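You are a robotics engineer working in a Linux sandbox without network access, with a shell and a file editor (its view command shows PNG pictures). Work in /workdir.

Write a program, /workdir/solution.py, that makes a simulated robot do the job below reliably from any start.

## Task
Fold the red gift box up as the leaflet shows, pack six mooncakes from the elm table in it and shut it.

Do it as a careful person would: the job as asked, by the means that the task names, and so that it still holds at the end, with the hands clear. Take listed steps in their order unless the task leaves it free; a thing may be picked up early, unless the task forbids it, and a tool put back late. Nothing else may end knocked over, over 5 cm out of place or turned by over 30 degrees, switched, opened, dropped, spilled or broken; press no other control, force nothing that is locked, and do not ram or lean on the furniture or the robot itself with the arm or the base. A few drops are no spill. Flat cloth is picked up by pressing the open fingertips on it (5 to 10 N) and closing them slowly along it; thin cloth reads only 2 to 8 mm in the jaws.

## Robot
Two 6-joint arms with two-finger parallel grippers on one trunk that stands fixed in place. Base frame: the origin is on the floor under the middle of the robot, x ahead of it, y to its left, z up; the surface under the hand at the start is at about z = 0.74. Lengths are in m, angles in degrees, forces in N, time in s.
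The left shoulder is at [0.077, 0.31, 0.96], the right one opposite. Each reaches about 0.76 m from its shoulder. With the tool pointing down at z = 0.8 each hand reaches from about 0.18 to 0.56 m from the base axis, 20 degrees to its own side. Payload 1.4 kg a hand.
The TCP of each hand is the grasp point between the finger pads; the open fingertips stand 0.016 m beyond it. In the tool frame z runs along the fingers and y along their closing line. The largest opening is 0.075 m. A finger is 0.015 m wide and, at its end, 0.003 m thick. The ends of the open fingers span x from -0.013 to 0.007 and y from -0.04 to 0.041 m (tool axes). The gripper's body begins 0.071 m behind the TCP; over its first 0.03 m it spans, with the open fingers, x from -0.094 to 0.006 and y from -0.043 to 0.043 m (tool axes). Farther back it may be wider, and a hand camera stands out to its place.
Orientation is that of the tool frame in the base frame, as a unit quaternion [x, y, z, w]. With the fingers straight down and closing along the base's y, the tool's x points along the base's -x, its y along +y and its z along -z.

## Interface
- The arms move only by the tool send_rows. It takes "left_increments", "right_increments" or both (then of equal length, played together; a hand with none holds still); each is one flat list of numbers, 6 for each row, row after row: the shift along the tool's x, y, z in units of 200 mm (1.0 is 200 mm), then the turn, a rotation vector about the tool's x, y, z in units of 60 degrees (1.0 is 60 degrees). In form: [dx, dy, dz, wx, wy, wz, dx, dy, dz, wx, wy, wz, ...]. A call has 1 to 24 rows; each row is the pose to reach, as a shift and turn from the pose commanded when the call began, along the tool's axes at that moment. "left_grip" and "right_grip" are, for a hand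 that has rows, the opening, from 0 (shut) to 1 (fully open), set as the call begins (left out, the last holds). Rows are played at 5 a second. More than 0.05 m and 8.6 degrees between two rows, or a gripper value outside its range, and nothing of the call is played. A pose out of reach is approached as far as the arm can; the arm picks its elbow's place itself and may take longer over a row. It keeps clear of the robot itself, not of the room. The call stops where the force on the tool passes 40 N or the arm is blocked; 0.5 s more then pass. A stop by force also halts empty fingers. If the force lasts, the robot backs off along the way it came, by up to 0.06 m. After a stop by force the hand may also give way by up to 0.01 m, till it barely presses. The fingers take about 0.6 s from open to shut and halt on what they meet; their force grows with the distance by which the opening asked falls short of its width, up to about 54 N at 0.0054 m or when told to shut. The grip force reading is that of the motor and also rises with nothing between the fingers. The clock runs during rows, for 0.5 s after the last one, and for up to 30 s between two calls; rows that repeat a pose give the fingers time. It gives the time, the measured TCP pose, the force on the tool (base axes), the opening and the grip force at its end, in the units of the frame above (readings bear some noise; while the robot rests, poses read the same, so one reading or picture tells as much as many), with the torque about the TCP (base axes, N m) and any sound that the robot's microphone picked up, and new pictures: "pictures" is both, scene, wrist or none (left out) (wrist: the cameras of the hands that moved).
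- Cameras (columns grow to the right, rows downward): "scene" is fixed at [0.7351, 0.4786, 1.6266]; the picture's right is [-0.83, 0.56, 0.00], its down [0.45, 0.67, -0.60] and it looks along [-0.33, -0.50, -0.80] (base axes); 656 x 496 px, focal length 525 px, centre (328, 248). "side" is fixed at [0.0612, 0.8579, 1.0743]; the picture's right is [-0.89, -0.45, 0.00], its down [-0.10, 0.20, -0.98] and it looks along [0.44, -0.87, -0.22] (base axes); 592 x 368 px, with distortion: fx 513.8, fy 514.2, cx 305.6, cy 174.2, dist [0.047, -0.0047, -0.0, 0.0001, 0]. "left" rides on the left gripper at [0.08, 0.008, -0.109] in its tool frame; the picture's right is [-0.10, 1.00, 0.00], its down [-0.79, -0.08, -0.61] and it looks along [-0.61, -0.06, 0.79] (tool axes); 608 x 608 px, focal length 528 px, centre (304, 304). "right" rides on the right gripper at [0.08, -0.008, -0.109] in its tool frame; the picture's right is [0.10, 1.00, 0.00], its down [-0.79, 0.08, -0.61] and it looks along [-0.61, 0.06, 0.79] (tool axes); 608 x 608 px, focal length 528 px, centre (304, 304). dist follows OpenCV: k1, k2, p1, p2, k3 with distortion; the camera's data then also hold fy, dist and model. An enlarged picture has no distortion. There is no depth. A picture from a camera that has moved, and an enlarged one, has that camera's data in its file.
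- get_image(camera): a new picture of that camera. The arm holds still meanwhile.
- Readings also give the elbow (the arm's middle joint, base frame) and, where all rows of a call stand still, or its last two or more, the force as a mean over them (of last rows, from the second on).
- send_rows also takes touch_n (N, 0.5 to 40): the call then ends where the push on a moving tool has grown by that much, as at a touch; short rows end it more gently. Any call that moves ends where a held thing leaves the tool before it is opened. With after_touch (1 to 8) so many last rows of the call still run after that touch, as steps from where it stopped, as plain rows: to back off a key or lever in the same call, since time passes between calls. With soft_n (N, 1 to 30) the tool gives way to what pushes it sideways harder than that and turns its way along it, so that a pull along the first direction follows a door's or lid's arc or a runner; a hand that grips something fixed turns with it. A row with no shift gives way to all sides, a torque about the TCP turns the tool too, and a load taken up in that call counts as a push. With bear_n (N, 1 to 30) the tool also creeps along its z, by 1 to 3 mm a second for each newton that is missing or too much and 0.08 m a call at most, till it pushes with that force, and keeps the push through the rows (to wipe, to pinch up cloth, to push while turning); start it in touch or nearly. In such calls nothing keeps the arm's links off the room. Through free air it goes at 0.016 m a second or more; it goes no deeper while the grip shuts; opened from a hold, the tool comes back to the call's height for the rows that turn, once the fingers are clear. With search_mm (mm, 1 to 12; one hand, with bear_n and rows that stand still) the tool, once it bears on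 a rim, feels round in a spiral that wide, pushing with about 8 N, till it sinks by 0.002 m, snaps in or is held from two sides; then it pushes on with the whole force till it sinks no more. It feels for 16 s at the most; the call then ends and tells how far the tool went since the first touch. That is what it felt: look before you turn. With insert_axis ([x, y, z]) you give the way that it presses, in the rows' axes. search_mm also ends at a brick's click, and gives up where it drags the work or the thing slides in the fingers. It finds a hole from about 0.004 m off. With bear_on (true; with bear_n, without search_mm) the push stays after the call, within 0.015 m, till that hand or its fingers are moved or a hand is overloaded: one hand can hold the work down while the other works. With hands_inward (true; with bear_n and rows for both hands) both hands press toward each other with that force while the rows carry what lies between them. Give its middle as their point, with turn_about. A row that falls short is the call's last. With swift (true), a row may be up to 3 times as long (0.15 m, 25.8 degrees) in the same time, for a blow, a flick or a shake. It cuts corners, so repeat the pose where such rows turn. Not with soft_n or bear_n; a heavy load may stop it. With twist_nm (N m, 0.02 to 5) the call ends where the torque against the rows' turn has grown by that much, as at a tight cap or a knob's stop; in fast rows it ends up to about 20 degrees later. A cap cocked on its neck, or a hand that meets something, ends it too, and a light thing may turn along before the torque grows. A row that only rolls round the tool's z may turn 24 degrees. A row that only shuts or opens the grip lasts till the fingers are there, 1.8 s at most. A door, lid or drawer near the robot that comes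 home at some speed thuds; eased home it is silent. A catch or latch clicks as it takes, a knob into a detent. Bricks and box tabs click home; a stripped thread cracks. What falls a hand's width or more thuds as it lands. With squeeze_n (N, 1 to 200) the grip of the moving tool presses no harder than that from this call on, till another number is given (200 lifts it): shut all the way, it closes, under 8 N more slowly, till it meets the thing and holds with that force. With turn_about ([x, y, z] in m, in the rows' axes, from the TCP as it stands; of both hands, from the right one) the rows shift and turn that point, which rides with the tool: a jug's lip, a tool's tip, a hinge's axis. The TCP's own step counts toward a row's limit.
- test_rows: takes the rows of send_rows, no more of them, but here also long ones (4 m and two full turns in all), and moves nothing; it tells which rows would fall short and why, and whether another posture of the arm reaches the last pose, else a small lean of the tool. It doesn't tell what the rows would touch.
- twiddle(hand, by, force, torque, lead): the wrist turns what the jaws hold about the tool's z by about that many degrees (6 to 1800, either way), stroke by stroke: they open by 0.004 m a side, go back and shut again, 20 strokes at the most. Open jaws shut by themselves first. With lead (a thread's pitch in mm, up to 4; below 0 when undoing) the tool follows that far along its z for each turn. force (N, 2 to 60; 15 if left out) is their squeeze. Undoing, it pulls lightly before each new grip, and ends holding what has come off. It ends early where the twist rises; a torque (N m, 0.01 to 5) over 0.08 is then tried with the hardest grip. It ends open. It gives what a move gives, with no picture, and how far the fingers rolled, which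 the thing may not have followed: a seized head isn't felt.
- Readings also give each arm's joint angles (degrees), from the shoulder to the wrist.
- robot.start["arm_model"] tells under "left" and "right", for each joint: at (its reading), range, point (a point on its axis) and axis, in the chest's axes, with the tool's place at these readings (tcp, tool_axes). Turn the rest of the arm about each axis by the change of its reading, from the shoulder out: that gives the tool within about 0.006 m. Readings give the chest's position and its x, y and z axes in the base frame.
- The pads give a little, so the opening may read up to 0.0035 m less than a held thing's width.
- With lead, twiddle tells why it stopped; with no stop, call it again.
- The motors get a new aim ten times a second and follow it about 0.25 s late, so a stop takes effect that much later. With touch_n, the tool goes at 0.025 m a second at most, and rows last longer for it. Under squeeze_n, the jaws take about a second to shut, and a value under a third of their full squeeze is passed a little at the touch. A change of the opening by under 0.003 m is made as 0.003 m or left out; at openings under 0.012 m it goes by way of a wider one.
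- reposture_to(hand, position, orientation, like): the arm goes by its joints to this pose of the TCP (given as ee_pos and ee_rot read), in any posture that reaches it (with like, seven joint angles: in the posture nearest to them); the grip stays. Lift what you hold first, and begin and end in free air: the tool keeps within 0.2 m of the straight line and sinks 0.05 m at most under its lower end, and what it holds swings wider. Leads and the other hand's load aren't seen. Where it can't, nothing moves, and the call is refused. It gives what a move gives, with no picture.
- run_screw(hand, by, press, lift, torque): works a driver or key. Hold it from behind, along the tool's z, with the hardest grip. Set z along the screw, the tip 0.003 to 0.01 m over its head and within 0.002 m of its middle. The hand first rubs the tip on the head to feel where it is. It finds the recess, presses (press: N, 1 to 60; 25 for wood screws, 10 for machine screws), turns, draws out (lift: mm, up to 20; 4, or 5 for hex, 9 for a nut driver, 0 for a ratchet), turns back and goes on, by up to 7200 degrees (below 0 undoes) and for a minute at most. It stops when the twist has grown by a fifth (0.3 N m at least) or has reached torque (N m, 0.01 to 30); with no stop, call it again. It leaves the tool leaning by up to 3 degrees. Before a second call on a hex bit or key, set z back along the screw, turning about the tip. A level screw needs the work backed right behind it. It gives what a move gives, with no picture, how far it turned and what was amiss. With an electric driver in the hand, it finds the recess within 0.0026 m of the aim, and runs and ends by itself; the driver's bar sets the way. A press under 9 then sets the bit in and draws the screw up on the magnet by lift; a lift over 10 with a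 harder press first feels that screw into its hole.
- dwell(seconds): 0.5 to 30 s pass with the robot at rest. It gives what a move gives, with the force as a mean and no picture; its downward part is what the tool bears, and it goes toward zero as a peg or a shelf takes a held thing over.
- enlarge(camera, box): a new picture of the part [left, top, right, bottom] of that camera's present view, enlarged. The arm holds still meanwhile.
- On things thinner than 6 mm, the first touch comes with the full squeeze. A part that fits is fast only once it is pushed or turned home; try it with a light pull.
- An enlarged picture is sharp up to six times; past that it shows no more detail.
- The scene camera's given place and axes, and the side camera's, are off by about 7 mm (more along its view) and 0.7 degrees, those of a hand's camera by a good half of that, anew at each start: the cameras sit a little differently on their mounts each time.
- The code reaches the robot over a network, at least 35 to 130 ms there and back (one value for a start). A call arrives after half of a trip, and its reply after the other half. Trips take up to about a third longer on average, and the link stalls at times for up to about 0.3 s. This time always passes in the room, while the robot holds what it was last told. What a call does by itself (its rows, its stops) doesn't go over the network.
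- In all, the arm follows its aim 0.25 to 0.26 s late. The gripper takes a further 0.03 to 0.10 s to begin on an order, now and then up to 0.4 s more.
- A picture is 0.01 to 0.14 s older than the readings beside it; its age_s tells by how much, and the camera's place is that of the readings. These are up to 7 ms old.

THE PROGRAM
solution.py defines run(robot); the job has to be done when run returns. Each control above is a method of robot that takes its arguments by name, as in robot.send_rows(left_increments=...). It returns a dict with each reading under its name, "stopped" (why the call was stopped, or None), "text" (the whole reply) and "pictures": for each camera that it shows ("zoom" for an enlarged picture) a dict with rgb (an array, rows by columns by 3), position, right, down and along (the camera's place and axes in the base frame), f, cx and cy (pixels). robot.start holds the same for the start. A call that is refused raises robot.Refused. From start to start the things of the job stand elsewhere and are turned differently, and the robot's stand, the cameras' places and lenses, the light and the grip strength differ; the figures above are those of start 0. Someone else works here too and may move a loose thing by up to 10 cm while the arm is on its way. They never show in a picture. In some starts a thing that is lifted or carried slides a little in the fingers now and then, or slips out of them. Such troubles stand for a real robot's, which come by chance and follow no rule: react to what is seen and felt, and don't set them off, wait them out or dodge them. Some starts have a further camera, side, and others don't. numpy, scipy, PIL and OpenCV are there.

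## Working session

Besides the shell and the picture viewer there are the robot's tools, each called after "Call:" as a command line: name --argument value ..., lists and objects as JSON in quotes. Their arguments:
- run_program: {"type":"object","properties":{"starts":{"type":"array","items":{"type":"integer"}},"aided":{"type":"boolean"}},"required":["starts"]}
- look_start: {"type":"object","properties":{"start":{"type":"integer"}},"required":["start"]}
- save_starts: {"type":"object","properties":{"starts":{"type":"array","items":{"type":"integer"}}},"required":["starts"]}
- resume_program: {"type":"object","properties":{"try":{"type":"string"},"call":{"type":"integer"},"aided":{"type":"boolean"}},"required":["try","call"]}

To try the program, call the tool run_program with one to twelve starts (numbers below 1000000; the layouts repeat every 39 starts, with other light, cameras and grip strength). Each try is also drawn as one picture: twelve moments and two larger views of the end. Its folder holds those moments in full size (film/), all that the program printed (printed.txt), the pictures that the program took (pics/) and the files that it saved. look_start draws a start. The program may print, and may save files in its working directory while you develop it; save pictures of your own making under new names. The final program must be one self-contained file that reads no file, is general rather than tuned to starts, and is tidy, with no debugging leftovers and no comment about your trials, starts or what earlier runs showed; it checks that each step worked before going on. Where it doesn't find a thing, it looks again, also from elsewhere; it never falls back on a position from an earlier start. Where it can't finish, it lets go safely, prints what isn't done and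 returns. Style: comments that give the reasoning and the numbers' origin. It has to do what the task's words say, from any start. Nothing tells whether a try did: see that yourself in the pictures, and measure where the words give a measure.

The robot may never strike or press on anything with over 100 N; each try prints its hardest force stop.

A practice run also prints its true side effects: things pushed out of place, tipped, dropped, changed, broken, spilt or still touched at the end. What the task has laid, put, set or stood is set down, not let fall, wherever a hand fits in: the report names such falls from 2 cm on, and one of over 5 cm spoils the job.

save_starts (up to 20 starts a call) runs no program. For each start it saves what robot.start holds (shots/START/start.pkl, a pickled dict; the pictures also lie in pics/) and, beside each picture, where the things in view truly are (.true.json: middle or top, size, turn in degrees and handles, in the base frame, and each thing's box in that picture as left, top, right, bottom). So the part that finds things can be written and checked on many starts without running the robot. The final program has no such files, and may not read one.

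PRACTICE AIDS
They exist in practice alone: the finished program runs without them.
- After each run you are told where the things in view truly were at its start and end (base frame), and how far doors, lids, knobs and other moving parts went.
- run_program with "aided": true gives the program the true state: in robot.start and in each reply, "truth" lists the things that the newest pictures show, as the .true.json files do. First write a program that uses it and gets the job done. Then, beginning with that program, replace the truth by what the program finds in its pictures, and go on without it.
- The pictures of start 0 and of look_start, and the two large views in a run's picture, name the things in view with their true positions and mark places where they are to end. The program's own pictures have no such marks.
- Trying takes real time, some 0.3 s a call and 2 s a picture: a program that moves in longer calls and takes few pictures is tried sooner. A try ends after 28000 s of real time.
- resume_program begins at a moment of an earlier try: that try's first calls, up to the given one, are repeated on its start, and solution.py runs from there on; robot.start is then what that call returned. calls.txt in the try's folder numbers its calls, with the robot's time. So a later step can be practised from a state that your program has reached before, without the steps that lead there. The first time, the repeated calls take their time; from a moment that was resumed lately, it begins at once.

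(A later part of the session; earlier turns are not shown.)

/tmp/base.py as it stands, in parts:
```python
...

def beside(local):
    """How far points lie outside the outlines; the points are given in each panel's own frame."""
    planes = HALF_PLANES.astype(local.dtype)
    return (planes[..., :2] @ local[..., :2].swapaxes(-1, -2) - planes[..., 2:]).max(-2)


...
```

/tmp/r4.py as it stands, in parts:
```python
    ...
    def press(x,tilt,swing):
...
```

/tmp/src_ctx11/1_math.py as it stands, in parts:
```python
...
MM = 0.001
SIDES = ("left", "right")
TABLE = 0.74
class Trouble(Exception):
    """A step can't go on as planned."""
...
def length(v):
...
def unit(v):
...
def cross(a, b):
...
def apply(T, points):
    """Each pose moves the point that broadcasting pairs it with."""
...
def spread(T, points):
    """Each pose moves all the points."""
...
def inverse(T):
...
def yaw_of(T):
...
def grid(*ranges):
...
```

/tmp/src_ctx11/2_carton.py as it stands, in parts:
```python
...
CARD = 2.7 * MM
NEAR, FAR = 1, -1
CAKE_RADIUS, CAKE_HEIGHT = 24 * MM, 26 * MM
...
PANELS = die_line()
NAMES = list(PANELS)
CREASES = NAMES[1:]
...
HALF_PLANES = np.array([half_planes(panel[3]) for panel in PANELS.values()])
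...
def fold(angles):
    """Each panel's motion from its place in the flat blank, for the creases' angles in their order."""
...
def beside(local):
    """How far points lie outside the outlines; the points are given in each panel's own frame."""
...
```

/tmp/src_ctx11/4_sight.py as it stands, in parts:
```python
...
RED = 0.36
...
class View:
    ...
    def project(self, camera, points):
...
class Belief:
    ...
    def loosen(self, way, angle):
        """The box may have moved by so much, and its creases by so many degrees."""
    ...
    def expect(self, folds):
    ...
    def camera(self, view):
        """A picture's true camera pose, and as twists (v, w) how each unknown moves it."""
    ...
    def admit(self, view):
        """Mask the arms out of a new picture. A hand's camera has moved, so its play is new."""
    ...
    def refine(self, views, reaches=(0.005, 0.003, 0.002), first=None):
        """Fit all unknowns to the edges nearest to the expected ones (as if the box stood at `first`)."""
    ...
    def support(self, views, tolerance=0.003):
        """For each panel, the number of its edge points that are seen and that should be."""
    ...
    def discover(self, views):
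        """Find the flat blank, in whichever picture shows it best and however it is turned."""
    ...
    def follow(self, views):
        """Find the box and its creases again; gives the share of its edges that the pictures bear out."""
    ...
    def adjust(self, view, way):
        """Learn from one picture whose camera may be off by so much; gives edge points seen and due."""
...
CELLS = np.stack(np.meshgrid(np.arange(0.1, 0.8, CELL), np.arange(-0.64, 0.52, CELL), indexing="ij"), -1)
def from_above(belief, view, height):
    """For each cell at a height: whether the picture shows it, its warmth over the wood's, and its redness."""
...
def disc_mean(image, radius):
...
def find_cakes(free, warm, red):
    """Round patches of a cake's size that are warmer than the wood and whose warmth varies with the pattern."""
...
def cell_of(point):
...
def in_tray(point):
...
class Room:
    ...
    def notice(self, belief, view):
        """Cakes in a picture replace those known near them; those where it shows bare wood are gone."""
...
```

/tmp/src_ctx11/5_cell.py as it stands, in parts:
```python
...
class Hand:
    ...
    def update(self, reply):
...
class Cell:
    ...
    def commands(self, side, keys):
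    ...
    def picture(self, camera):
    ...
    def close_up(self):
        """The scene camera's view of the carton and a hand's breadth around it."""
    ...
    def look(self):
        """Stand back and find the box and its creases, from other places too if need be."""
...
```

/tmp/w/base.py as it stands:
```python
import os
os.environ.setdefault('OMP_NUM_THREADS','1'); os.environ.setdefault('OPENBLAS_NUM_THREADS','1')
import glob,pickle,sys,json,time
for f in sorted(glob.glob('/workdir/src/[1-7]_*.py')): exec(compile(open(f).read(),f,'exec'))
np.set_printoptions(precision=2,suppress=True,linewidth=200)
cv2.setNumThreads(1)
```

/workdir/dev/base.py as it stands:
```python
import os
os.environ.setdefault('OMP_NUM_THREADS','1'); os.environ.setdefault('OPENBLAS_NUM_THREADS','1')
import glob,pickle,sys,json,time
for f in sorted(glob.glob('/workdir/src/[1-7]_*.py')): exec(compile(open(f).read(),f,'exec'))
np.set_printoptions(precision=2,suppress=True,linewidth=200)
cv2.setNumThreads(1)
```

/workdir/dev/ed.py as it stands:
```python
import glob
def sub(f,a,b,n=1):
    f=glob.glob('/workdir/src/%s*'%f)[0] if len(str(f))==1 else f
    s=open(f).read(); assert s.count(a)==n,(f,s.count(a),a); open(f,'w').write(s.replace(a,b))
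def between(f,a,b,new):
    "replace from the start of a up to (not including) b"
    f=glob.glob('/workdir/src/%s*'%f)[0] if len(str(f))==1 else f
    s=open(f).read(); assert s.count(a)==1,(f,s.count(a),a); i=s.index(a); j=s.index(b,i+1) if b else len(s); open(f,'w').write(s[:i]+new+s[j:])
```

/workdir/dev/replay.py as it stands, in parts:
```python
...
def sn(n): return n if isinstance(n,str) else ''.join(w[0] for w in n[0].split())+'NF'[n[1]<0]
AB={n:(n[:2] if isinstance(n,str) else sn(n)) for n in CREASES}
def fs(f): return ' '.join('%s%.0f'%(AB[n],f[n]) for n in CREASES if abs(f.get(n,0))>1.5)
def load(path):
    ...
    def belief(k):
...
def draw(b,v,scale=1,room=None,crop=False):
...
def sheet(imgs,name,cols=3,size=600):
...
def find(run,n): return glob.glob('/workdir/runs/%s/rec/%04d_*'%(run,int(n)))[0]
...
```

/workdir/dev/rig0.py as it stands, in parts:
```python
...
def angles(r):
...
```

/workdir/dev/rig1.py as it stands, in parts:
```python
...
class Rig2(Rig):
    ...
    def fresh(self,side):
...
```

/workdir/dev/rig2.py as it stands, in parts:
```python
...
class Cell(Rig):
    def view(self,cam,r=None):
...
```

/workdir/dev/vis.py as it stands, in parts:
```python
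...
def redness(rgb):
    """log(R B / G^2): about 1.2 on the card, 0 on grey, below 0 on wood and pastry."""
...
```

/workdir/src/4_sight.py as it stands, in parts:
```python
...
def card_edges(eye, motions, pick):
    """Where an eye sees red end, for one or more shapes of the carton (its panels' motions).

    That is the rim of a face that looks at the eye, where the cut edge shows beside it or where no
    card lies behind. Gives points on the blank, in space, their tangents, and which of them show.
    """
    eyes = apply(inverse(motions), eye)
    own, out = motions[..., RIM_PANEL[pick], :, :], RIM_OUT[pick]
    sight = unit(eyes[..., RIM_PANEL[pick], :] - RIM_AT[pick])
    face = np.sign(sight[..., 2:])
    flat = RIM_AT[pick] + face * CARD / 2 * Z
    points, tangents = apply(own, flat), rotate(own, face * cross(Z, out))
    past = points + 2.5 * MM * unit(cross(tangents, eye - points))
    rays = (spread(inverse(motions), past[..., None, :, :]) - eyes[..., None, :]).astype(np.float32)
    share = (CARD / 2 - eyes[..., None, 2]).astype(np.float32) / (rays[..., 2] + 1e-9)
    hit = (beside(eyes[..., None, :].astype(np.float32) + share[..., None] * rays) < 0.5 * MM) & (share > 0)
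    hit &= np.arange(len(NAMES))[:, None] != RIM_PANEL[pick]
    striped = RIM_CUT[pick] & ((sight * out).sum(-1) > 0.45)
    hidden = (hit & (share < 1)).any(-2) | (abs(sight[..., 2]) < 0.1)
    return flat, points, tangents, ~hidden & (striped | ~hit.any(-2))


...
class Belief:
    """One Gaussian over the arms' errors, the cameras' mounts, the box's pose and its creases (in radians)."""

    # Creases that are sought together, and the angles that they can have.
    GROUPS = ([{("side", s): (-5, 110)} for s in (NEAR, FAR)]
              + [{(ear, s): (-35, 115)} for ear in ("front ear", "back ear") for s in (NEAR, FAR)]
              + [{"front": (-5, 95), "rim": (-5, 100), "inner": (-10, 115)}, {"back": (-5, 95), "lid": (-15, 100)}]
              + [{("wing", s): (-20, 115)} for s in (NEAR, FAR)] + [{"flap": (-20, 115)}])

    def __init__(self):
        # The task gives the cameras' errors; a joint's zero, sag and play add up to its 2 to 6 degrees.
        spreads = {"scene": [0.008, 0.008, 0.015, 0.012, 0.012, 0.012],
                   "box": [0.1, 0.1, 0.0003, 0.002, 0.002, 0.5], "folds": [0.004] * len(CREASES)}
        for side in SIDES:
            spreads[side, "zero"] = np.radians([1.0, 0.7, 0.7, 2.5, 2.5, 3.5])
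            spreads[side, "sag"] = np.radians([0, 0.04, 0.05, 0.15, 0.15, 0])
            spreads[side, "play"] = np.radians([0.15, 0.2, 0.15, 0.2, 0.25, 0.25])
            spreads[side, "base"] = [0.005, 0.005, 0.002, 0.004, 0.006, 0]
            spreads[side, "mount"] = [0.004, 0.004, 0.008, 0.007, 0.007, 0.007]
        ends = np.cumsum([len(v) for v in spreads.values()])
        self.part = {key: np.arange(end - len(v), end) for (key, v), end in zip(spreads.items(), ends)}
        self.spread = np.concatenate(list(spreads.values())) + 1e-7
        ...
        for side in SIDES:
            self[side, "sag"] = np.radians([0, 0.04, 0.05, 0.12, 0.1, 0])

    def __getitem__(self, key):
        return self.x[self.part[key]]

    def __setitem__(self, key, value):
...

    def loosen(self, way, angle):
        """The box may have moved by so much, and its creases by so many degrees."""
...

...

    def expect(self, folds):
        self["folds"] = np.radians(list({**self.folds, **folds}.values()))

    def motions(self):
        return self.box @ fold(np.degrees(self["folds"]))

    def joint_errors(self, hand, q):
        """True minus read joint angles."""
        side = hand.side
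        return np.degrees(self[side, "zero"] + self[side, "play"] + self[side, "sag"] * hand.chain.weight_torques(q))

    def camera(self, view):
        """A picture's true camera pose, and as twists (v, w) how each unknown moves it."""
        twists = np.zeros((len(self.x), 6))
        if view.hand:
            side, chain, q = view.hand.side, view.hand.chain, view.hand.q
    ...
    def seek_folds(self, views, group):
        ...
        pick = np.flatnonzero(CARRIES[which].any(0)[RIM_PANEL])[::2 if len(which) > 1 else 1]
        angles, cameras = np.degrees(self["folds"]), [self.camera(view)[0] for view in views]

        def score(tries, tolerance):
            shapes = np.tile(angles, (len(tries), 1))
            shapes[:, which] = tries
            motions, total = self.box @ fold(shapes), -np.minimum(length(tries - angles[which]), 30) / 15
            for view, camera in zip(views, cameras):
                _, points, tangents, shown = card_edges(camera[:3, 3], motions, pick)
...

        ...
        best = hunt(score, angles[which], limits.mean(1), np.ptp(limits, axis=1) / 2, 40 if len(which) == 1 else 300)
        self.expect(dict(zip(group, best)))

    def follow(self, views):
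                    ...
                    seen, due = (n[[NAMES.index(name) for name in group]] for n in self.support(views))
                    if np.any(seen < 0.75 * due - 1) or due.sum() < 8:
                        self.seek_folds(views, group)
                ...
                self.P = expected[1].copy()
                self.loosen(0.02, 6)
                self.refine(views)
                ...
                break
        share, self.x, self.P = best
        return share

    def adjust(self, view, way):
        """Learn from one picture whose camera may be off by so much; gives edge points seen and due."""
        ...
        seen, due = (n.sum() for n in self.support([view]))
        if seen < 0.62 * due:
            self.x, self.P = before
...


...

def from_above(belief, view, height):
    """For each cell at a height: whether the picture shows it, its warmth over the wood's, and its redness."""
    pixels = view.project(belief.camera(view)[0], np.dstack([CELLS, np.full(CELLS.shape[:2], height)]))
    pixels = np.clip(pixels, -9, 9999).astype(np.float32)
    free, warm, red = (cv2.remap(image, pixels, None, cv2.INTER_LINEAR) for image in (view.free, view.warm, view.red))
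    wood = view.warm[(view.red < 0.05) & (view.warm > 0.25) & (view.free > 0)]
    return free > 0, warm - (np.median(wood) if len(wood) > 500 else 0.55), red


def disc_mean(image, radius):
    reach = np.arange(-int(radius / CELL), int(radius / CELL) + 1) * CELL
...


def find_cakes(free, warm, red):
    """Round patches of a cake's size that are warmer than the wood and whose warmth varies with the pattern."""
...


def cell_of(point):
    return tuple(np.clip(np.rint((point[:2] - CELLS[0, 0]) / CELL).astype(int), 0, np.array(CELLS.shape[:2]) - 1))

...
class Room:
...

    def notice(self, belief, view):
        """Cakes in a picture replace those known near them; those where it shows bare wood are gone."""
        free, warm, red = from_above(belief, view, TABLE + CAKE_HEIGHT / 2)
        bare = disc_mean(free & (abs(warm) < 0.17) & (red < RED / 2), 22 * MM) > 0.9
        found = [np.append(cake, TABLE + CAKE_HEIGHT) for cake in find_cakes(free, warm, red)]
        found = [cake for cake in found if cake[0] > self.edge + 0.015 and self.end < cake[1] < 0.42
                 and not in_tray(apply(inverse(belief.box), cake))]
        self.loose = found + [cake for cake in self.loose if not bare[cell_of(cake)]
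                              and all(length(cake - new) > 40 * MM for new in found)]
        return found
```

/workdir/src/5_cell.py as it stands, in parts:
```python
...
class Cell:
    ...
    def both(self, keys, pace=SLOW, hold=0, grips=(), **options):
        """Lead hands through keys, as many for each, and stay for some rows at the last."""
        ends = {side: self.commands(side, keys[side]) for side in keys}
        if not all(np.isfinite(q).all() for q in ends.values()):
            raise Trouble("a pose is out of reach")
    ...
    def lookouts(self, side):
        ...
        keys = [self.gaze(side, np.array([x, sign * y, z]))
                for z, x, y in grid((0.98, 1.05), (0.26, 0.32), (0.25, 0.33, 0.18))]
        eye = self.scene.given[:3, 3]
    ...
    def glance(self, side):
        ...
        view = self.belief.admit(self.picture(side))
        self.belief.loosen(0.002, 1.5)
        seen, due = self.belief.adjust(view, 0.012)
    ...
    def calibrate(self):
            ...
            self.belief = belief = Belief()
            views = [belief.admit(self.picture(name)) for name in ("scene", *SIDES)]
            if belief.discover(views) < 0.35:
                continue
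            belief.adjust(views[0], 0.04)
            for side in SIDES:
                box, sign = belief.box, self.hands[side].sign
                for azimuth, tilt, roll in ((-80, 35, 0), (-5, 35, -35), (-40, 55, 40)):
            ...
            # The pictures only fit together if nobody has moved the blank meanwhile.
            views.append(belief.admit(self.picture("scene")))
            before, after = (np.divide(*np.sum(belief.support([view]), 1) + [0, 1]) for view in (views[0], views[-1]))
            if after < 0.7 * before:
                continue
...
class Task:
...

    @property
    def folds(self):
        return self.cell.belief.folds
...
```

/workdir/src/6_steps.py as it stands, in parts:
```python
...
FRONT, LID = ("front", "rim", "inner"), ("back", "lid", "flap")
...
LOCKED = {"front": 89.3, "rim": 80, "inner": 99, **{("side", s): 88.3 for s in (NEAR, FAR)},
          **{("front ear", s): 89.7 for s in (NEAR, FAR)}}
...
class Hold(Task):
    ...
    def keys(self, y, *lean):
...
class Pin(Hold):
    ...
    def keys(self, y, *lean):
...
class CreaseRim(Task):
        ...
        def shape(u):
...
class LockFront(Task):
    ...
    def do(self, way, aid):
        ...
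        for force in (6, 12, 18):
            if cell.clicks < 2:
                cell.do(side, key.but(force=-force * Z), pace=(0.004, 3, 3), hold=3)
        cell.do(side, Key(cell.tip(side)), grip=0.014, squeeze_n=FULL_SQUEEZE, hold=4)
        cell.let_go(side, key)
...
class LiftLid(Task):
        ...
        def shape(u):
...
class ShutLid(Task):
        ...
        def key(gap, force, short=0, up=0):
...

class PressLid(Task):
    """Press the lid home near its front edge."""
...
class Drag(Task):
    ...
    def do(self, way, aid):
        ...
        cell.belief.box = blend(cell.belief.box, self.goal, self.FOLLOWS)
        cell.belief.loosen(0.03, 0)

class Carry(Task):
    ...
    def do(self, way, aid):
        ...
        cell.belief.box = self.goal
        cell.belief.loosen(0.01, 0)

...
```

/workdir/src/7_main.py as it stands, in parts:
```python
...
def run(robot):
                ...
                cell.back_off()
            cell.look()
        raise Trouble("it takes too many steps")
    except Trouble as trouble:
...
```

View /workdir/view/a.png

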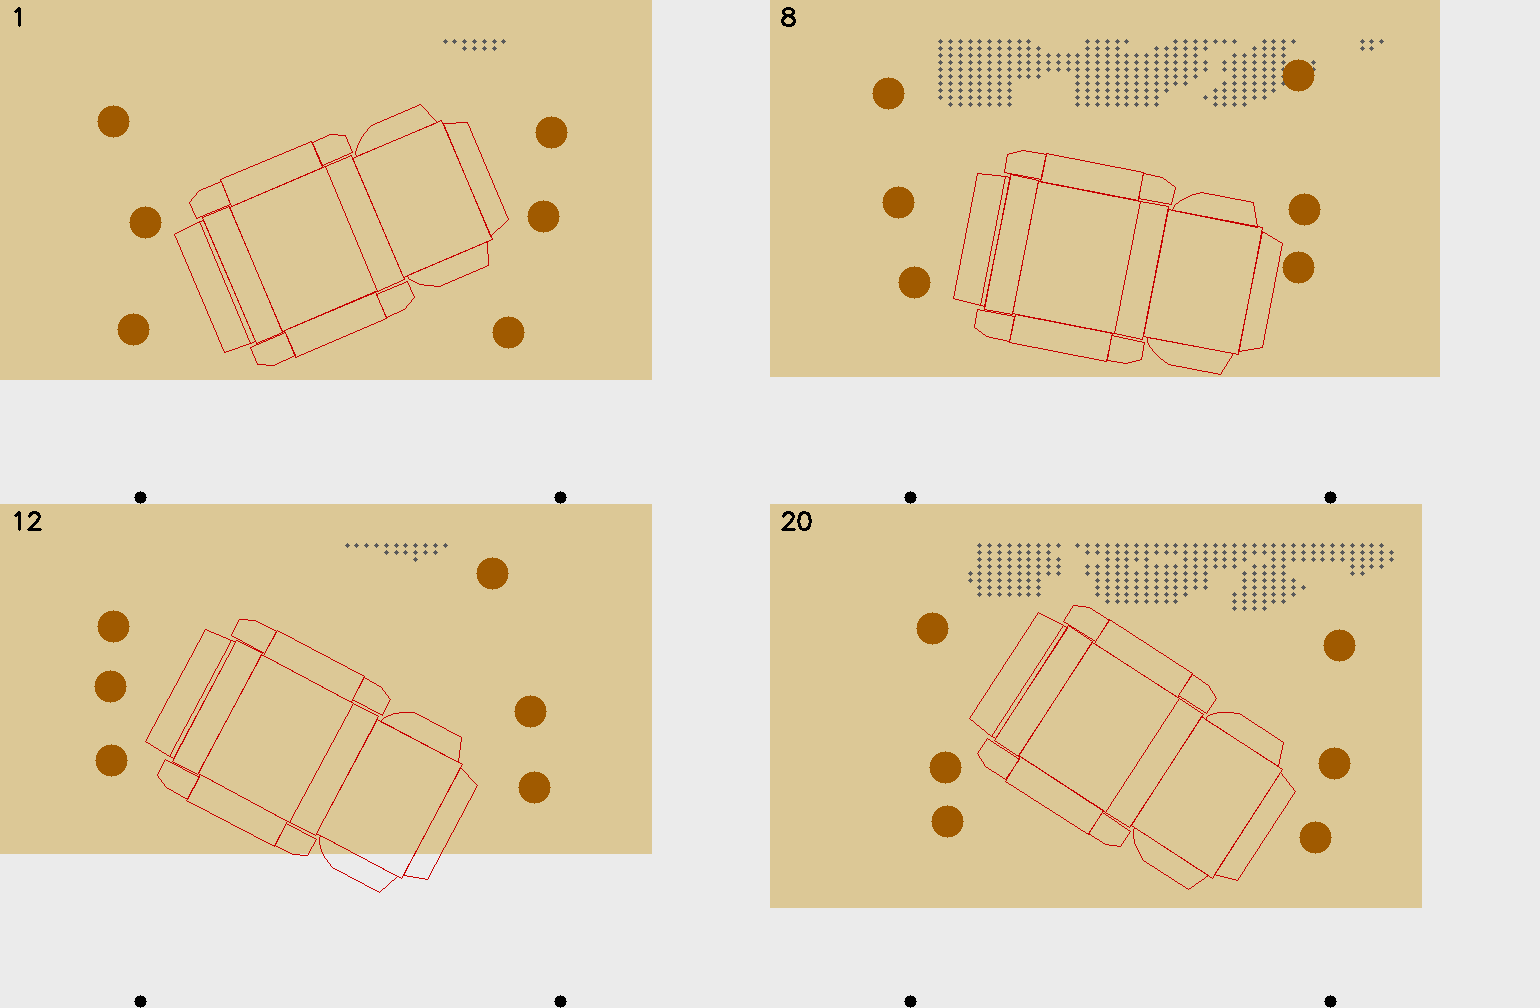

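```bash
cd /workdir
cat > /tmp/v3.py <<'EOF'
import sys; args=sys.argv[1:]; sys.argv=sys.argv[:1]; __name__='x'
exec(open('/workdir/dev/replay.py').read())
imgs=[]
for run in sorted(glob.glob('/workdir/runs/092_*')):
    d,views,b0,b1,room=load(find(run.split('/')[-1],19)); v=views[0]
    x=b1.x.copy(),b1.P.copy(); b1.admit(v); b1.x,b1.P=x
    s,du=(n.sum() for n in b1.support([v])); print(run[-11:],v.given[:3,3].round(2),'%.0f/%.0f'%(s,du),(b1['scene']*1000).round(),len(views))
    imgs.append(draw(b1,v,1,room))
sheet(imgs,'a.png',4,480)
EOF
python3 /tmp/v3.py
```

```text
/092_start0 [0.74 0.48 1.63] 223/297 [-1. -4.  0. -6.  0.  9.] 10
092_start12 [0.45 0.8  1.51] 210/272 [ 5.  3. -3.  4. 11.  1.] 10
092_start18 [0.28 0.64 1.64] 176/223 [-0.  2.  1. 11. -2. -2.] 10
092_start23 [0.25 0.71 1.33] 149/174 [-4. -1. -0. -1. -8. -2.] 10
092_start30 [0.24 1.17 2.17] 0/179 [0. 0. 0. 0. 0. 0.] 10
092_start32 [0.81 0.51 1.55] 232/284 [ -0.  -5.  -4.   7. -12.   1.] 10
092_start35 [0.78 0.16 1.62] 247/312 [ -2.  -0.  -7.   4. -13.  -4.] 10
/092_start7 [0.32 0.53 1.61] 163/207 [ 1.  4. -4. -0. -2.  4.] 10
```

View /workdir/view/a.png

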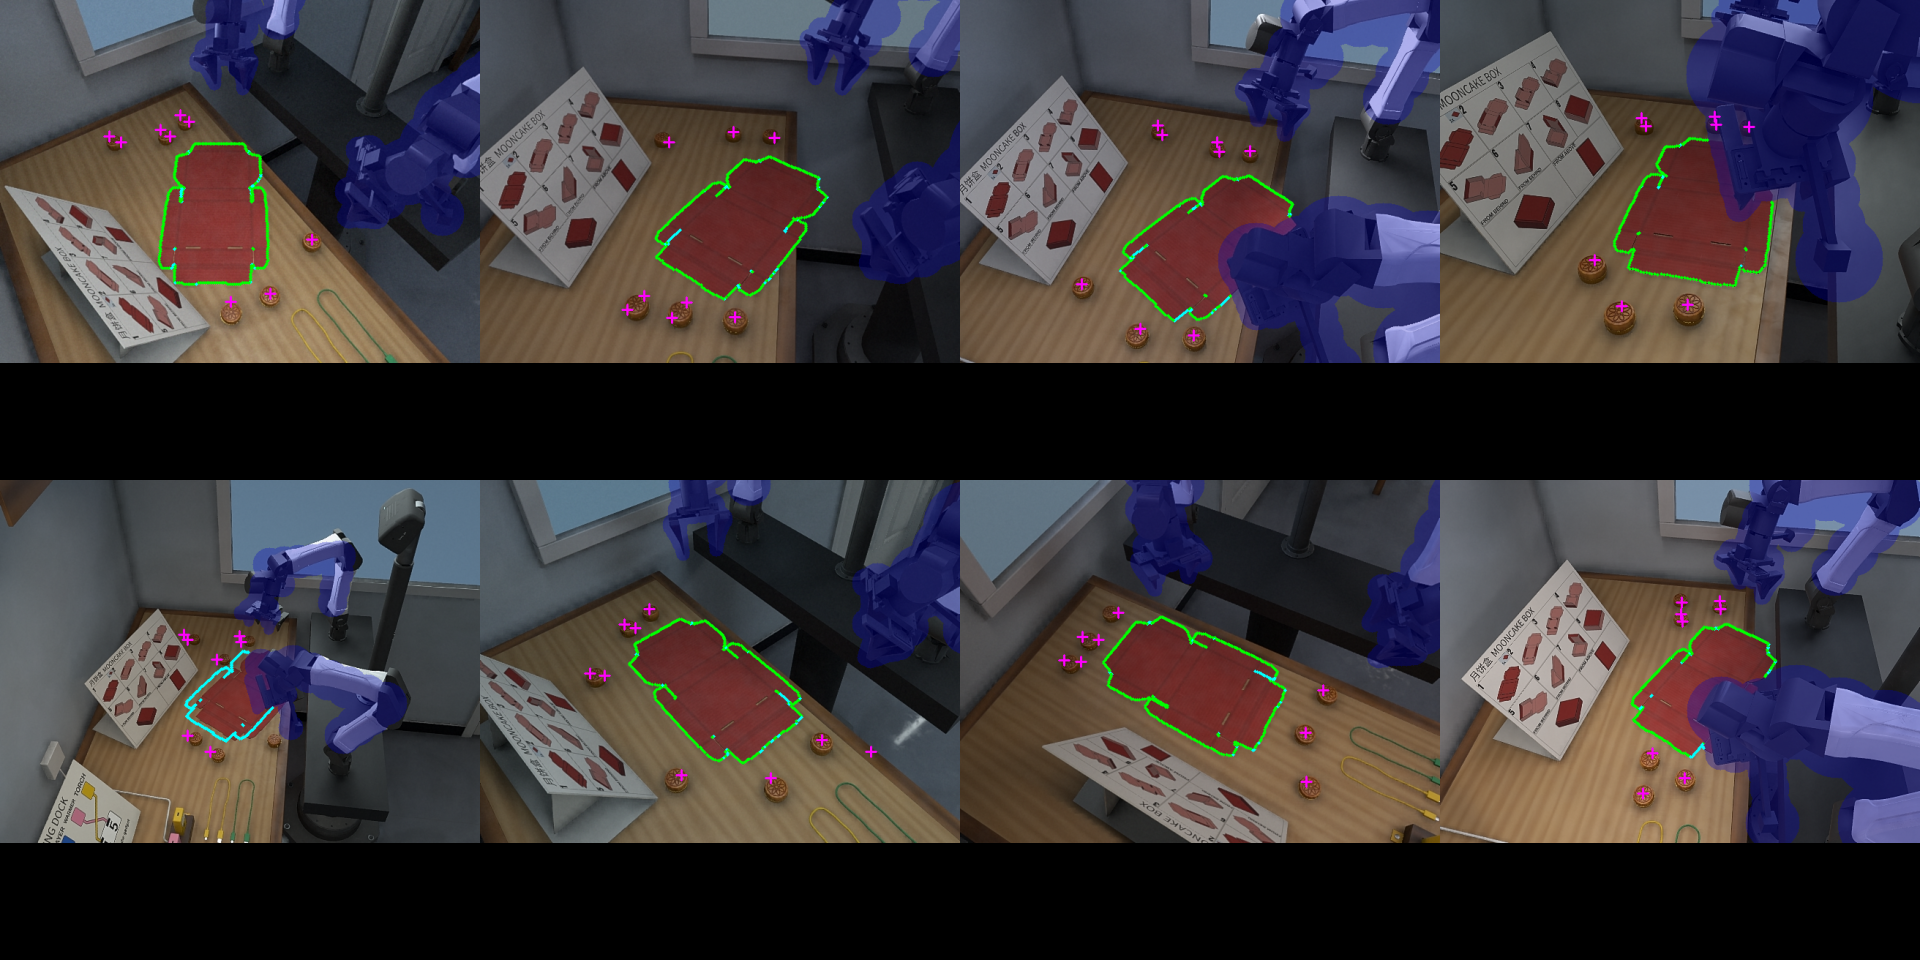

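```bash
cd /workdir; cat > /tmp/e2.py <<'EOF'
exec(open('/workdir/dev/ed.py').read())
sub(2,'''def beside(local):
    """How far points lie outside the outlines; the points are given in each panel's own frame."""
    planes = HALF_PLANES.astype(local.dtype)
    return (planes[..., :2] @ local[..., :2].swapaxes(-1, -2) - planes[..., 2:]).max(-2)
''','''def beside(local, smear=None):
    """How far points, each drawn out both ways by a smear, lie outside the outlines, in each panel's frame."""
    planes = HALF_PLANES.astype(local.dtype)
    beyond = planes[..., :2] @ local[..., :2].swapaxes(-1, -2) - planes[..., 2:]
    if smear is not None:
        beyond -= abs(planes[..., :2] @ smear[..., :2].swapaxes(-1, -2))
    return beyond.max(-2)
''')
between(4,'    past = points + 2.5 * MM','    hit &= np.arange','''    past = points + 1.5 * MM * unit(cross(tangents, eye - points))
    rays = (spread(inverse(motions), past[..., None, :, :]) - eyes[..., None, :]).astype(np.float32)
    slopes = rays / (rays[..., 2:] + np.float32(1e-9))
    share = (CARD / 2 - eyes[..., None, 2]).astype(np.float32) / (rays[..., 2] + np.float32(1e-9))
    middles = eyes[..., None, :].astype(np.float32) + share[..., None] * rays
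    hit = (beside(middles, np.clip(slopes, -4, 4) * np.float32(CARD / 2)) < 0.5 * MM) & (share > 0)
''')
sub(4,'''            self[side, "sag"] = np.radians([0, 0.04, 0.05, 0.12, 0.1, 0])

''','''            self[side, "sag"] = np.radians([0, 0.04, 0.05, 0.12, 0.1, 0])
        # By how many degrees each crease may have changed since the last look; 0 if it is flat or locked.
        self.doubt = dict.fromkeys(CREASES, 0)

''')
between(4,'    def loosen(','    @property\n    def box','''    def loosen(self, way, share=0.0):
        """The box may have moved by so much, and its creases by such a share of their doubt."""
        index = np.r_[self.part["box"][[0, 1, 5]], self.part["folds"]]
        self.P[index, index] += np.square(np.r_[way, way, way / 0.15, share * np.radians(list(self.doubt.values()))])

''')
sub(4,'''    def expect(self, folds):
        self["folds"] = np.radians(list({**self.folds, **folds}.values()))
''','''    def expect(self, folds):
        self["folds"] = np.radians(list({**self.folds, **folds}.values()))
        self.suspect(folds)

    def suspect(self, creases):
        self.doubt.update(dict.fromkeys(creases, self.TOUCHED))

    def fix(self, folds):
        """These creases can't move any more."""
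        self.expect(folds)
        index = self.part["folds"][[CREASES.index(name) for name in folds]]
        self.P[index, :] = self.P[:, index] = 0
        self.P[index, index] = self.spread[index] ** 2
        self.doubt.update(dict.fromkeys(folds, 0))
''')
sub(4,'''              + [{("wing", s): (-20, 115)} for s in (NEAR, FAR)] + [{"flap": (-20, 115)}])
''','''              + [{("wing", s): (-20, 115)} for s in (NEAR, FAR)] + [{"flap": (-20, 115)}])
    TOUCHED, LEFT_ALONE = 6, 2.5
''')
sub(4,'''            motions, total = self.box @ fold(shapes), -np.minimum(length(tries - angles[which]), 30) / 15
''','''            motions, total = self.box @ fold(shapes), -price * np.minimum(length(tries - angles[which]) / 30, 1)
''')
sub(4,'''        angles, cameras = np.degrees(self["folds"]), [self.camera(view)[0] for view in views]
''','''        angles, cameras = np.degrees(self["folds"]), [self.camera(view)[0] for view in views]
        price = 2 if max(map(self.doubt.get, group)) == self.TOUCHED else 10
''')
sub(4,'''        self.expect(dict(zip(group, best)))
''','''        self.x[self.part["folds"][which]] = np.radians(best)
''')
sub(4,'''                    if np.any(seen < 0.75 * due - 1) or due.sum() < 8:''','''                    if any(map(self.doubt.get, group)) and (np.any(seen < 0.75 * due - 1) or due.sum() < 8):''')
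sub(4,'self.loosen(0.02, 6)','self.loosen(0.02, 1)')
sub(4,'''        share, self.x, self.P = best
        return share
''','''        share, self.x, self.P = best
        self.doubt = {name: min(doubt, self.LEFT_ALONE) for name, doubt in self.doubt.items()}
        return share
''')
sub(4,'if seen < 0.62 * due:','if seen < 0.5 * due:')
sub(5,'self.belief.loosen(0.002, 1.5)','self.belief.loosen(0.002, 0.5)')
sub(6,'loosen(0.03, 0)','loosen(0.03)')
sub(6,'loosen(0.01, 0)','loosen(0.01)')
sub(5,'''        ends = {side: self.commands(side, keys[side]) for side in keys}
''','''        self.belief.suspect(name for side in keys for key in keys[side] for name in key.folds)
        ends = {side: self.commands(side, keys[side]) for side in keys}
''')
between(4,'def from_above(','def disc_mean(','''def from_above(belief, view, height):
    """For each cell at a height: whether the picture shows it, its warmth over the wood's, and its redness."""
    pixels = view.project(belief.camera(view)[0], np.dstack([CELLS, np.full(CELLS.shape[:2], height)]))
    pixels = np.clip(pixels, -9, 9999).astype(np.float32)
    free, warm, red = (cv2.remap(image, pixels, None, cv2.INTER_LINEAR) for image in (view.free, view.warm, view.red))
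    wood = view.warm[(view.red < 0.05) & (view.warm > 0.25) & (view.free > 0)]
    return free > 0, warm - (np.median(wood) if len(wood) > 500 else 0.55), red


''')
between(4,'def find_cakes(','def cell_of(','''def find_cakes(belief, view):
    """Cakes, and the cells where there is bare wood.

    A cake is warmer than the wood, and its warmth varies with its pattern. Seen aslant it is an
    oblong, but only the cells of its round base look like pastry both low down and high up.
    """
    (free, warm, red), (free_low, warm_low, red_low) = (from_above(belief, view, TABLE + h * CAKE_HEIGHT) for h in (0.85, 0.2))
    free &= free_low
    pastry = free & (np.minimum(warm, warm_low) > 0.17) & (np.maximum(red, red_low) < RED)
    inner, outer = disc_mean(pastry, 20 * MM), disc_mean(pastry, 40 * MM)
    mottled = disc_mean(abs(warm - cv2.GaussianBlur(warm, (0, 0), 3)) * pastry, 20 * MM)
    likeness = cv2.GaussianBlur(inner - 0.5 * outer, (0, 0), 1)
    peaks = ((likeness == ndimage.maximum_filter(likeness, 17)) & (inner > 0.72) & (inner - outer > 0.3)
             & (mottled > 0.045) & (disc_mean(free, 28 * MM) > 0.95))
    cakes, points = [], CELLS[pastry]
    for cake in CELLS[peaks]:
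        for _ in range(3):
            cake = points[length(points - cake) < 28 * MM].mean(0)
        if all(length(cake - other) > 35 * MM for other in cakes):
            cakes.append(cake)
    bare = disc_mean(free & (abs(warm) < 0.17) & (red < RED / 2), 18 * MM) > 0.9
    return [np.append(cake, TABLE + CAKE_HEIGHT) for cake in cakes], bare


''')
between(4,'        free, warm, red = from_above(belief, view, TABLE + CAKE_HEIGHT / 2)','        found = [cake for cake in found if','''        found, bare = find_cakes(belief, view)
''')
EOF
python3 /tmp/e2.py; cat > dev/cakes.py <<'EOF'
import sys; args=sys.argv[1:]; sys.argv=sys.argv[:1]; __name__='x'
exec(open('/workdir/dev/replay.py').read())
rows=[]
for run in sorted(glob.glob('/workdir/runs/%s*'%args[0])):
    if '092_start30' in run: continue
    files=sorted(glob.glob(run+'/rec/*calib*'))+sorted(glob.glob(run+'/rec/*look*'))[::int(args[1])]; truth=None; st=collections.Counter(); errs=collections.defaultdict(list)
    for f in files:
        d,views,b0,b1,room=load(f)
        if str(d['task']).startswith('cake') or d['task'] in ('ShutLid','PressLid'): break
        if truth is None:
            truth=[]
            for v in views:
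                for c in v.raw['truth']['cakes']:
                    if all(length(np.subtract(c[:2],o))>.02 for o in truth): truth.append(c[:2])
            truth=np.array(truth)
        for v in views:
            x=b1.x.copy(),b1.P.copy(); b1.admit(v); b1.x,b1.P=x
            room.loose=[]; found=room.notice(b1,v); cam=b1.camera(v)[0]; bare=find_cakes(b1,v)[1]
            free=disc_mean(from_above(b1,v,TABLE+.013)[0],.036)>.98
            for t in truth:
                el=np.degrees(np.arctan2(cam[2,3]-TABLE,length(cam[:2,3]-t))); dd=min([length(c[:2]-t) for c in found]+[9])
                k=('scene' if not v.hand else 'hand')+str(int(el//15*15))
                if bare[cell_of(t)]: st['BARE '+k]+=1
                if dd<.025: errs[k].append(dd*1000)
                elif free[cell_of(t)]: st['miss '+k]+=1
            for c in found:
                if length(truth-c[:2]).min()>.025: st['FALSE']+=1; print('   false',f[-25:],v.raw['name'],c[:2].round(3),'%.0f mm'%(length(truth-c[:2]).min()*1000),'edge %.3f'%room.edge)
    print(run[-8:],len(truth),dict(st),{k:'%d:%.0f/%.0f'%(len(e),np.median(e),max(e)) for k,e in sorted(errs.items())})
EOF
timeout 550 python3 dev/cakes.py 092 4
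```

```text
2_start0 6 {'miss scene60': 2, 'miss hand15': 2} {'hand15': '39:6/13', 'scene30': '6:5/6', 'scene45': '12:3/5', 'scene60': '11:3/3'}
_start12 6 {} {'hand15': '30:13/25', 'scene30': '16:9/11', 'scene45': '10:8/10'}
   false start18/rec/0293_look.pkl scene [ 0.36 -0.37] 39 mm edge 0.266
   false start18/rec/0293_look.pkl left [ 0.36 -0.37] 40 mm edge 0.266
_start18 6 {'miss scene30': 1, 'FALSE': 2, 'miss hand15': 1} {'hand15': '26:7/19', 'hand30': '2:5/5', 'scene30': '14:4/17', 'scene45': '2:1/1', 'scene60': '4:2/2'}
   false start23/rec/0281_look.pkl scene [ 0.42 -0.39] 56 mm edge 0.214
   false start23/rec/0281_look.pkl left [ 0.42 -0.4 ] 67 mm edge 0.214
_start23 6 {'miss scene15': 1, 'FALSE': 2, 'miss hand30': 1} {'hand15': '23:10/17', 'hand30': '3:6/8', 'scene15': '8:9/11', 'scene45': '9:4/18'}
   false start32/rec/0516_look.pkl scene [ 0.33 -0.32] 74 mm edge 0.266
_start32 6 {'miss hand30': 1, 'miss hand15': 14, 'BARE scene30': 1, 'miss scene30': 1, 'FALSE': 1} {'hand15': '29:9/14', 'hand30': '3:9/9', 'scene30': '15:3/8', 'scene45': '8:3/8', 'scene60': '5:5/5'}
_start35 6 {'miss hand30': 1, 'miss hand15': 2, 'miss scene45': 1} {'hand15': '31:7/24', 'hand30': '1:4/4', 'scene45': '16:6/9', 'scene60': '8:4/6'}
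   false t7/rec/0019_calibrate.pkl left [ 0.45 -0.41] 41 mm edge 0.208
2_start7 6 {'FALSE': 1, 'miss hand15': 1} {'hand15': '28:11/21', 'hand30': '7:10/14', 'scene30': '9:4/11', 'scene60': '10:5/9'}
```

```bash
cd /workdir; cat > /tmp/e3.py <<'EOF'
exec(open('/workdir/dev/ed.py').read())
between(4,'    def notice(',None,'''    def notice(self, belief, view):
        """Cakes in a picture replace those known near them, unless seen at a low angle; on bare wood there are none."""
        (found, bare), eye = find_cakes(belief, view), belief.camera(view)[0][:3, 3]
        found = [cake for cake in found if cake[0] > self.edge + 0.015 and self.end < cake[1] < 0.42
                 and not in_tray(apply(inverse(belief.box), cake))]
        known = [cake for cake in self.loose if not bare[cell_of(cake)]]
        steep = [cake for cake in found if unit(eye - cake)[2] > 0.55]
        self.loose = []
        for cake in steep + known + found:
            if all(length(cake - other) > 44 * MM for other in self.loose):
                self.loose.append(cake)
        return found
''')
sub(5,'''            views = [belief.admit(self.picture(name)) for name in ("scene", *SIDES)]
            if belief.discover(views) < 0.35:
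                continue
            belief.adjust(views[0], 0.04)
''','''            views = [belief.admit(self.picture(name)) for name in ("scene", *SIDES)]
            if belief.discover(views) < 0.35:
                continue
            first = belief.admit(self.close_up())
            belief.adjust(first, 0.05)
''')
sub(5,'''            views.append(belief.admit(self.picture("scene")))
            before, after = (np.divide(*np.sum(belief.support([view]), 1) + [0, 1]) for view in (views[0], views[-1]))
''','''            last = belief.admit(self.close_up())
            before, after = (np.divide(*np.sum(belief.support([view]), 1) + [0, 1]) for view in (first, last))
''')
sub(5,'''                for z, x, y in grid((0.98, 1.05), (0.26, 0.32), (0.25, 0.33, 0.18))]''','''                for z, x, y in grid((0.98, 1.05), (0.26, 0.32, 0.21), (0.25, 0.33, 0.18, 0.41))]''')
sub(6,'''        if cell.clicks < 2:
            raise Trouble("the tabs haven't clicked")
''','''        if cell.clicks < 2:
            raise Trouble("the tabs haven't clicked")
''')
sub(7,'''            cell.look()
''','''            if cell.clicks >= 2:
                cell.belief.fix(LOCKED)
            cell.look()
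''')
EOF
python3 /tmp/e3.py; cat > dev/seq.py <<'EOF'
# sequential replay of recorded looks/glances with the present src:  seq.py 092_start0 [-v]
import sys; args=sys.argv[1:]; sys.argv=sys.argv[:1]; __name__='x'
exec(open('/workdir/dev/replay.py').read())
N,F=NEAR,FAR
def expected(task,f):
    if task=='RaiseSides': return {('side',N):53,('side',F):28},[]
    if isinstance(task,tuple):
        if task[0]=='side': return {task:87,**{(e,task[1]):-12 for e in ('front ear','back ear') if f[e,task[1]]<20}},[]
        return {task:85},[PANELS[task][0]]+(['back'] if task[0]=='wing' else [])
    return {'CreaseRim':({"front": 23, "rim": 60, "inner": 3},[]),'RollFront':({**LOCKED,'rim':72,'inner':106},[]),'LiftLid':({'back':31,'lid':22},['flap']),'flap':({'flap':70},['back','lid']),
      'ShutLid':({"back": 86, "lid": 88, "flap": 89},[]),'PressLid':({"back": 86, "lid": 95, "flap": 85},[])}.get(task,({},[]))
for run in [r for a in args if a[0]!='-' for r in sorted(glob.glob('/workdir/runs/%s'%a))]:
    files=sorted(glob.glob(run+'/rec/*')); log=open(run+'/calls.log').read().split('\n'); b=None; out=[]; cpu=[]
    clicks=[int(l.split()[0]) for l in log if l[:1].isdigit() for _ in range(l.count('click'))]
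    D0=None
    for i,f in enumerate(files):
        d,views,b0,b1,room=load(f); n=int(f.split('/')[-1][:4]); task=d['task']
        if d['kind']=='calibrate':
            b=b1
            if '092_start30' in run: b.adjust(b.admit(views[0]),.04)
            continue
        truth=views[-1].raw['truth']; t0=time.process_time()
        if d['kind']=='glance':
            v=b.admit(views[0]); b.loosen(.002,.5); s,du=b.adjust(v,.012); bad=s<.35*du-4; share=s/(du+1)
            if bad or '-g' in args: out.append('   glance %d %s %.0f/%.0f'%(n,views[0].raw['name'],s,du))
            continue
        e,sus=expected(task,b.folds); b.expect(e); b.suspect(sus)
        if task in ('Carry','Drag'): b.box=b0.box; b.loosen(.01); b.suspect([('side',s) for s in (N,F) if b.doubt['side',s] and b.doubt['side',s]])
        if len(clicks)>=2 and clicks[1]<n: b.fix(LOCKED)
        vs=views[:3]; share=b.follow([b.admit(v) for v in vs]); cpu.append(time.process_time()-t0)
        now=dict(truth['now']); fresh={}
        for v in views: fresh.update(v.raw['truth']['fresh'])
        D=inverse(truth['box'])@b.box; fo=b.folds
        errs=' '.join('%s%s%+.0f'%(AB[k],'' if k in fresh else '?',fo[k]-v) for k,v in now.items() if abs(fo[k]-v)>3.5)
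        if errs or share<.6 or '-v' in args: out.append('  %d %-9s %.2f (%.0f,%.0f,%.1f) %s'%(n,sn(task),share,D[0,3]*1000,D[1,3]*1000,yaw_of(D),errs))
    print(run[-12:],len(cpu),'looks, cpu %.1f max %.1f'%(np.mean(cpu),max(cpu)),'last err (%.0f,%.0f,%.1f)'%(D[0,3]*1000,D[1,3]*1000,yaw_of(D))); print('\n'.join(out),flush=True)
EOF
cat /tmp/mock_a.txt | cut -c1-250 | grep -v "^   sim" | head -40; timeout 550 python3 dev/seq.py 092_start0 092_start32 092_start30
```

```text
== 0 box [0.502, 0.014] 146.0 edge 0.26 end -0.53 leaflet x 0.65 6 cakes
   RaiseSides sN Carry sF Carry beN beF feN feF CreaseRim RollFront LockFront LiftLid Carry wF Carry wN Carry flap c1 c2 c3 c4 c5 c6 ShutLid:0.3 PressLid
== 2 box [0.461, -0.022] 195.0 edge 0.27 end -0.53 leaflet x 0.66 6 cakes
   Drag RaiseSides Carry sN Carry sF beN beF feN feF CreaseRim RollFront LockFront LiftLid Carry wF:0.4 Carry wN Carry flap c1 c2 c3 c4 c5 c6 ShutLid:0.3 PressLid
== 4 box [0.331, -0.004] 210.0 edge 0.17 end -0.52 leaflet x 0.53 6 cakes
   Drag:0.3 RaiseSides:0.3 Carry sN Carry sF beN beF Carry feN feF CreaseRim Carry RollFront LockFront LiftLid Carry wF Carry wN:0.4 flap c1 c2 c3 c4 c5 c6 Carry ShutLid:0.4 PressLid
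== 6 box [0.43, 0.036] 190.0 edge 0.26 end -0.51 leaflet x 0.72 6 cakes
   Drag RaiseSides Carry sN Carry sF beN beF feN feF CreaseRim RollFront LockFront LiftLid Carry wF Carry wN Carry flap c1 c2 c3 c4 c5 c6 ShutLid:0.3 PressLid
s/092_start0 30 looks, cpu 1.7 max 4.4 last err (4,2,-1.0)
  46 RaiseSides 0.86 (-1,0,-0.1) sF?-9
  62 sN        0.85 (-0,1,-0.4) sF?-10
  77 sN        0.85 (0,1,-0.5) sF?-10
  231 RollFront 0.78 (3,3,-0.3) feN+5 fr?+5 in?+71
  268 RollFront 0.80 (3,3,-0.5) feN-8
  384 wN        0.80 (4,4,-0.7) ba?-5
  402 flap      0.80 (3,3,-0.8) ba?-20
  497 Carry     0.84 (4,2,-0.2) beN?+4
  523 ShutLid   0.88 (4,2,-1.0) fl-47 wN-4 wF?-7
/092_start32 26 looks, cpu 1.3 max 2.9 last err (9,3,-0.3)
  46 RaiseSides 0.86 (3,-1,0.3) sF?-4
  59 Carry     0.87 (2,0,0.5) sF?-5
  74 sN        0.86 (2,0,-0.0) sF?-5
  89 sN        0.87 (3,0,-0.3) sF?-5
  257 RollFront 0.76 (5,1,0.5) feN+10 in+55 ri+44 fr+11 sF?-4
  273 beF       0.72 (5,1,0.4) feN+6 in+55 ri+46 fr+12
  309 RollFront 0.88 (5,1,0.4) feN-43 in+7 ri-6 sF?-4
  343 RollFront 0.89 (7,2,-0.4) feN+11 in+16 ri-15 sF?-4
  378 RollFront 0.88 (7,2,-0.1) feN+12 in+27 ri-26 sF?-4
  412 RollFront 0.87 (7,2,-0.3) in+4 ri-6 fr-5
  427 LockFront 0.87 (7,2,-0.2) feN-7 in+6 ri-8 fr-6 feF?-6
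  487 Carry     0.85 (7,6,-0.0) fl-6
/092_start30 21 looks, cpu 1.7 max 6.4 last err (-2,-1,0.6)
  76 sN        0.86 (-6,-5,0.6) sF?-4
  230 CreaseRim 0.87 (-4,-2,0.5) ri+4 in-4
  263 RollFront 0.82 (-3,-2,0.1) ri-64 in+63 feF?-13
  276 Carry     0.85 (-5,-2,0.3) ri-60 in+63 feF?-8
  311 RollFront 0.87 (-4,-1,0.6) feN+9 feF?-4
  324 Carry     0.88 (-4,-0,0.5) feN+8 feF?-6
  358 RollFront 0.83 (-3,-0,0.8) feN-9 sN?-9 ri+49 in+39
  399 RollFront 0.37 (-9,8,-1.9) feN+10 beF?+4 sN+8 fr+29 ri-32 in-28
   glance 403 left 8/44
  432 RollFront 0.82 (-3,-3,0.1) feN+5 beF-4 beN?-4 fr-12 ri+59 in-48 feF?+15
  445 Carry     0.86 (-3,-0,0.4) ri?-21 in+21 feF?+17
  460 sN        0.86 (-2,-1,0.6) ri?-20 in+21 feF?+17
```

```bash
cd /workdir; cat > /tmp/v4.py <<'EOF'
import sys; args=sys.argv[1:]; sys.argv=sys.argv[:1]; __name__='x'
exec(open('/workdir/dev/replay.py').read())
d,views,b0,b1,room=load(find('092_start32',257)); b=b1; truth=views[-1].raw['truth']; views=views[:3]
b.expect(truth['now']); [b.admit(v) for v in views]; b.doubt=dict.fromkeys(CREASES,2); b.loosen(.01,1); b.refine(views)
print(fs(b.folds)); imgs=[draw(b,v) for v in views[:2]]
def sc(b):
    s,du=b.support(views,.003); k=[NAMES.index(n) for n in FRONT]; return (s[k]-.4*du[k]).round(1),s[k].round(),du[k].round(),round(s.sum()-.4*du.sum(),1)
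print(sc(b))
b.expect(dict(front=63,rim=102,inner=93)); b.loosen(0,1); b.refine(views); print(fs(b.folds),sc(b)); imgs+=[draw(b,v) for v in views[:2]]
sheet(imgs,'a.png',4,480)
EOF
python3 /tmp/v4.py
```

```text
fr52 ri58 in39 sN78 sF83 feN80 feF89 beN87 beF85
(array([ 0.8, 32.2,  7.7]), array([ 4., 57., 16.]), array([ 8., 63., 21.]), np.float64(261.0))
fr61 ri101 in94 sN78 sF84 feN80 feF89 beN87 beF86 (array([-13.7,   2.4,  29. ]), array([ 3., 20., 54.]), array([41., 44., 62.]), np.float64(225.4))
```

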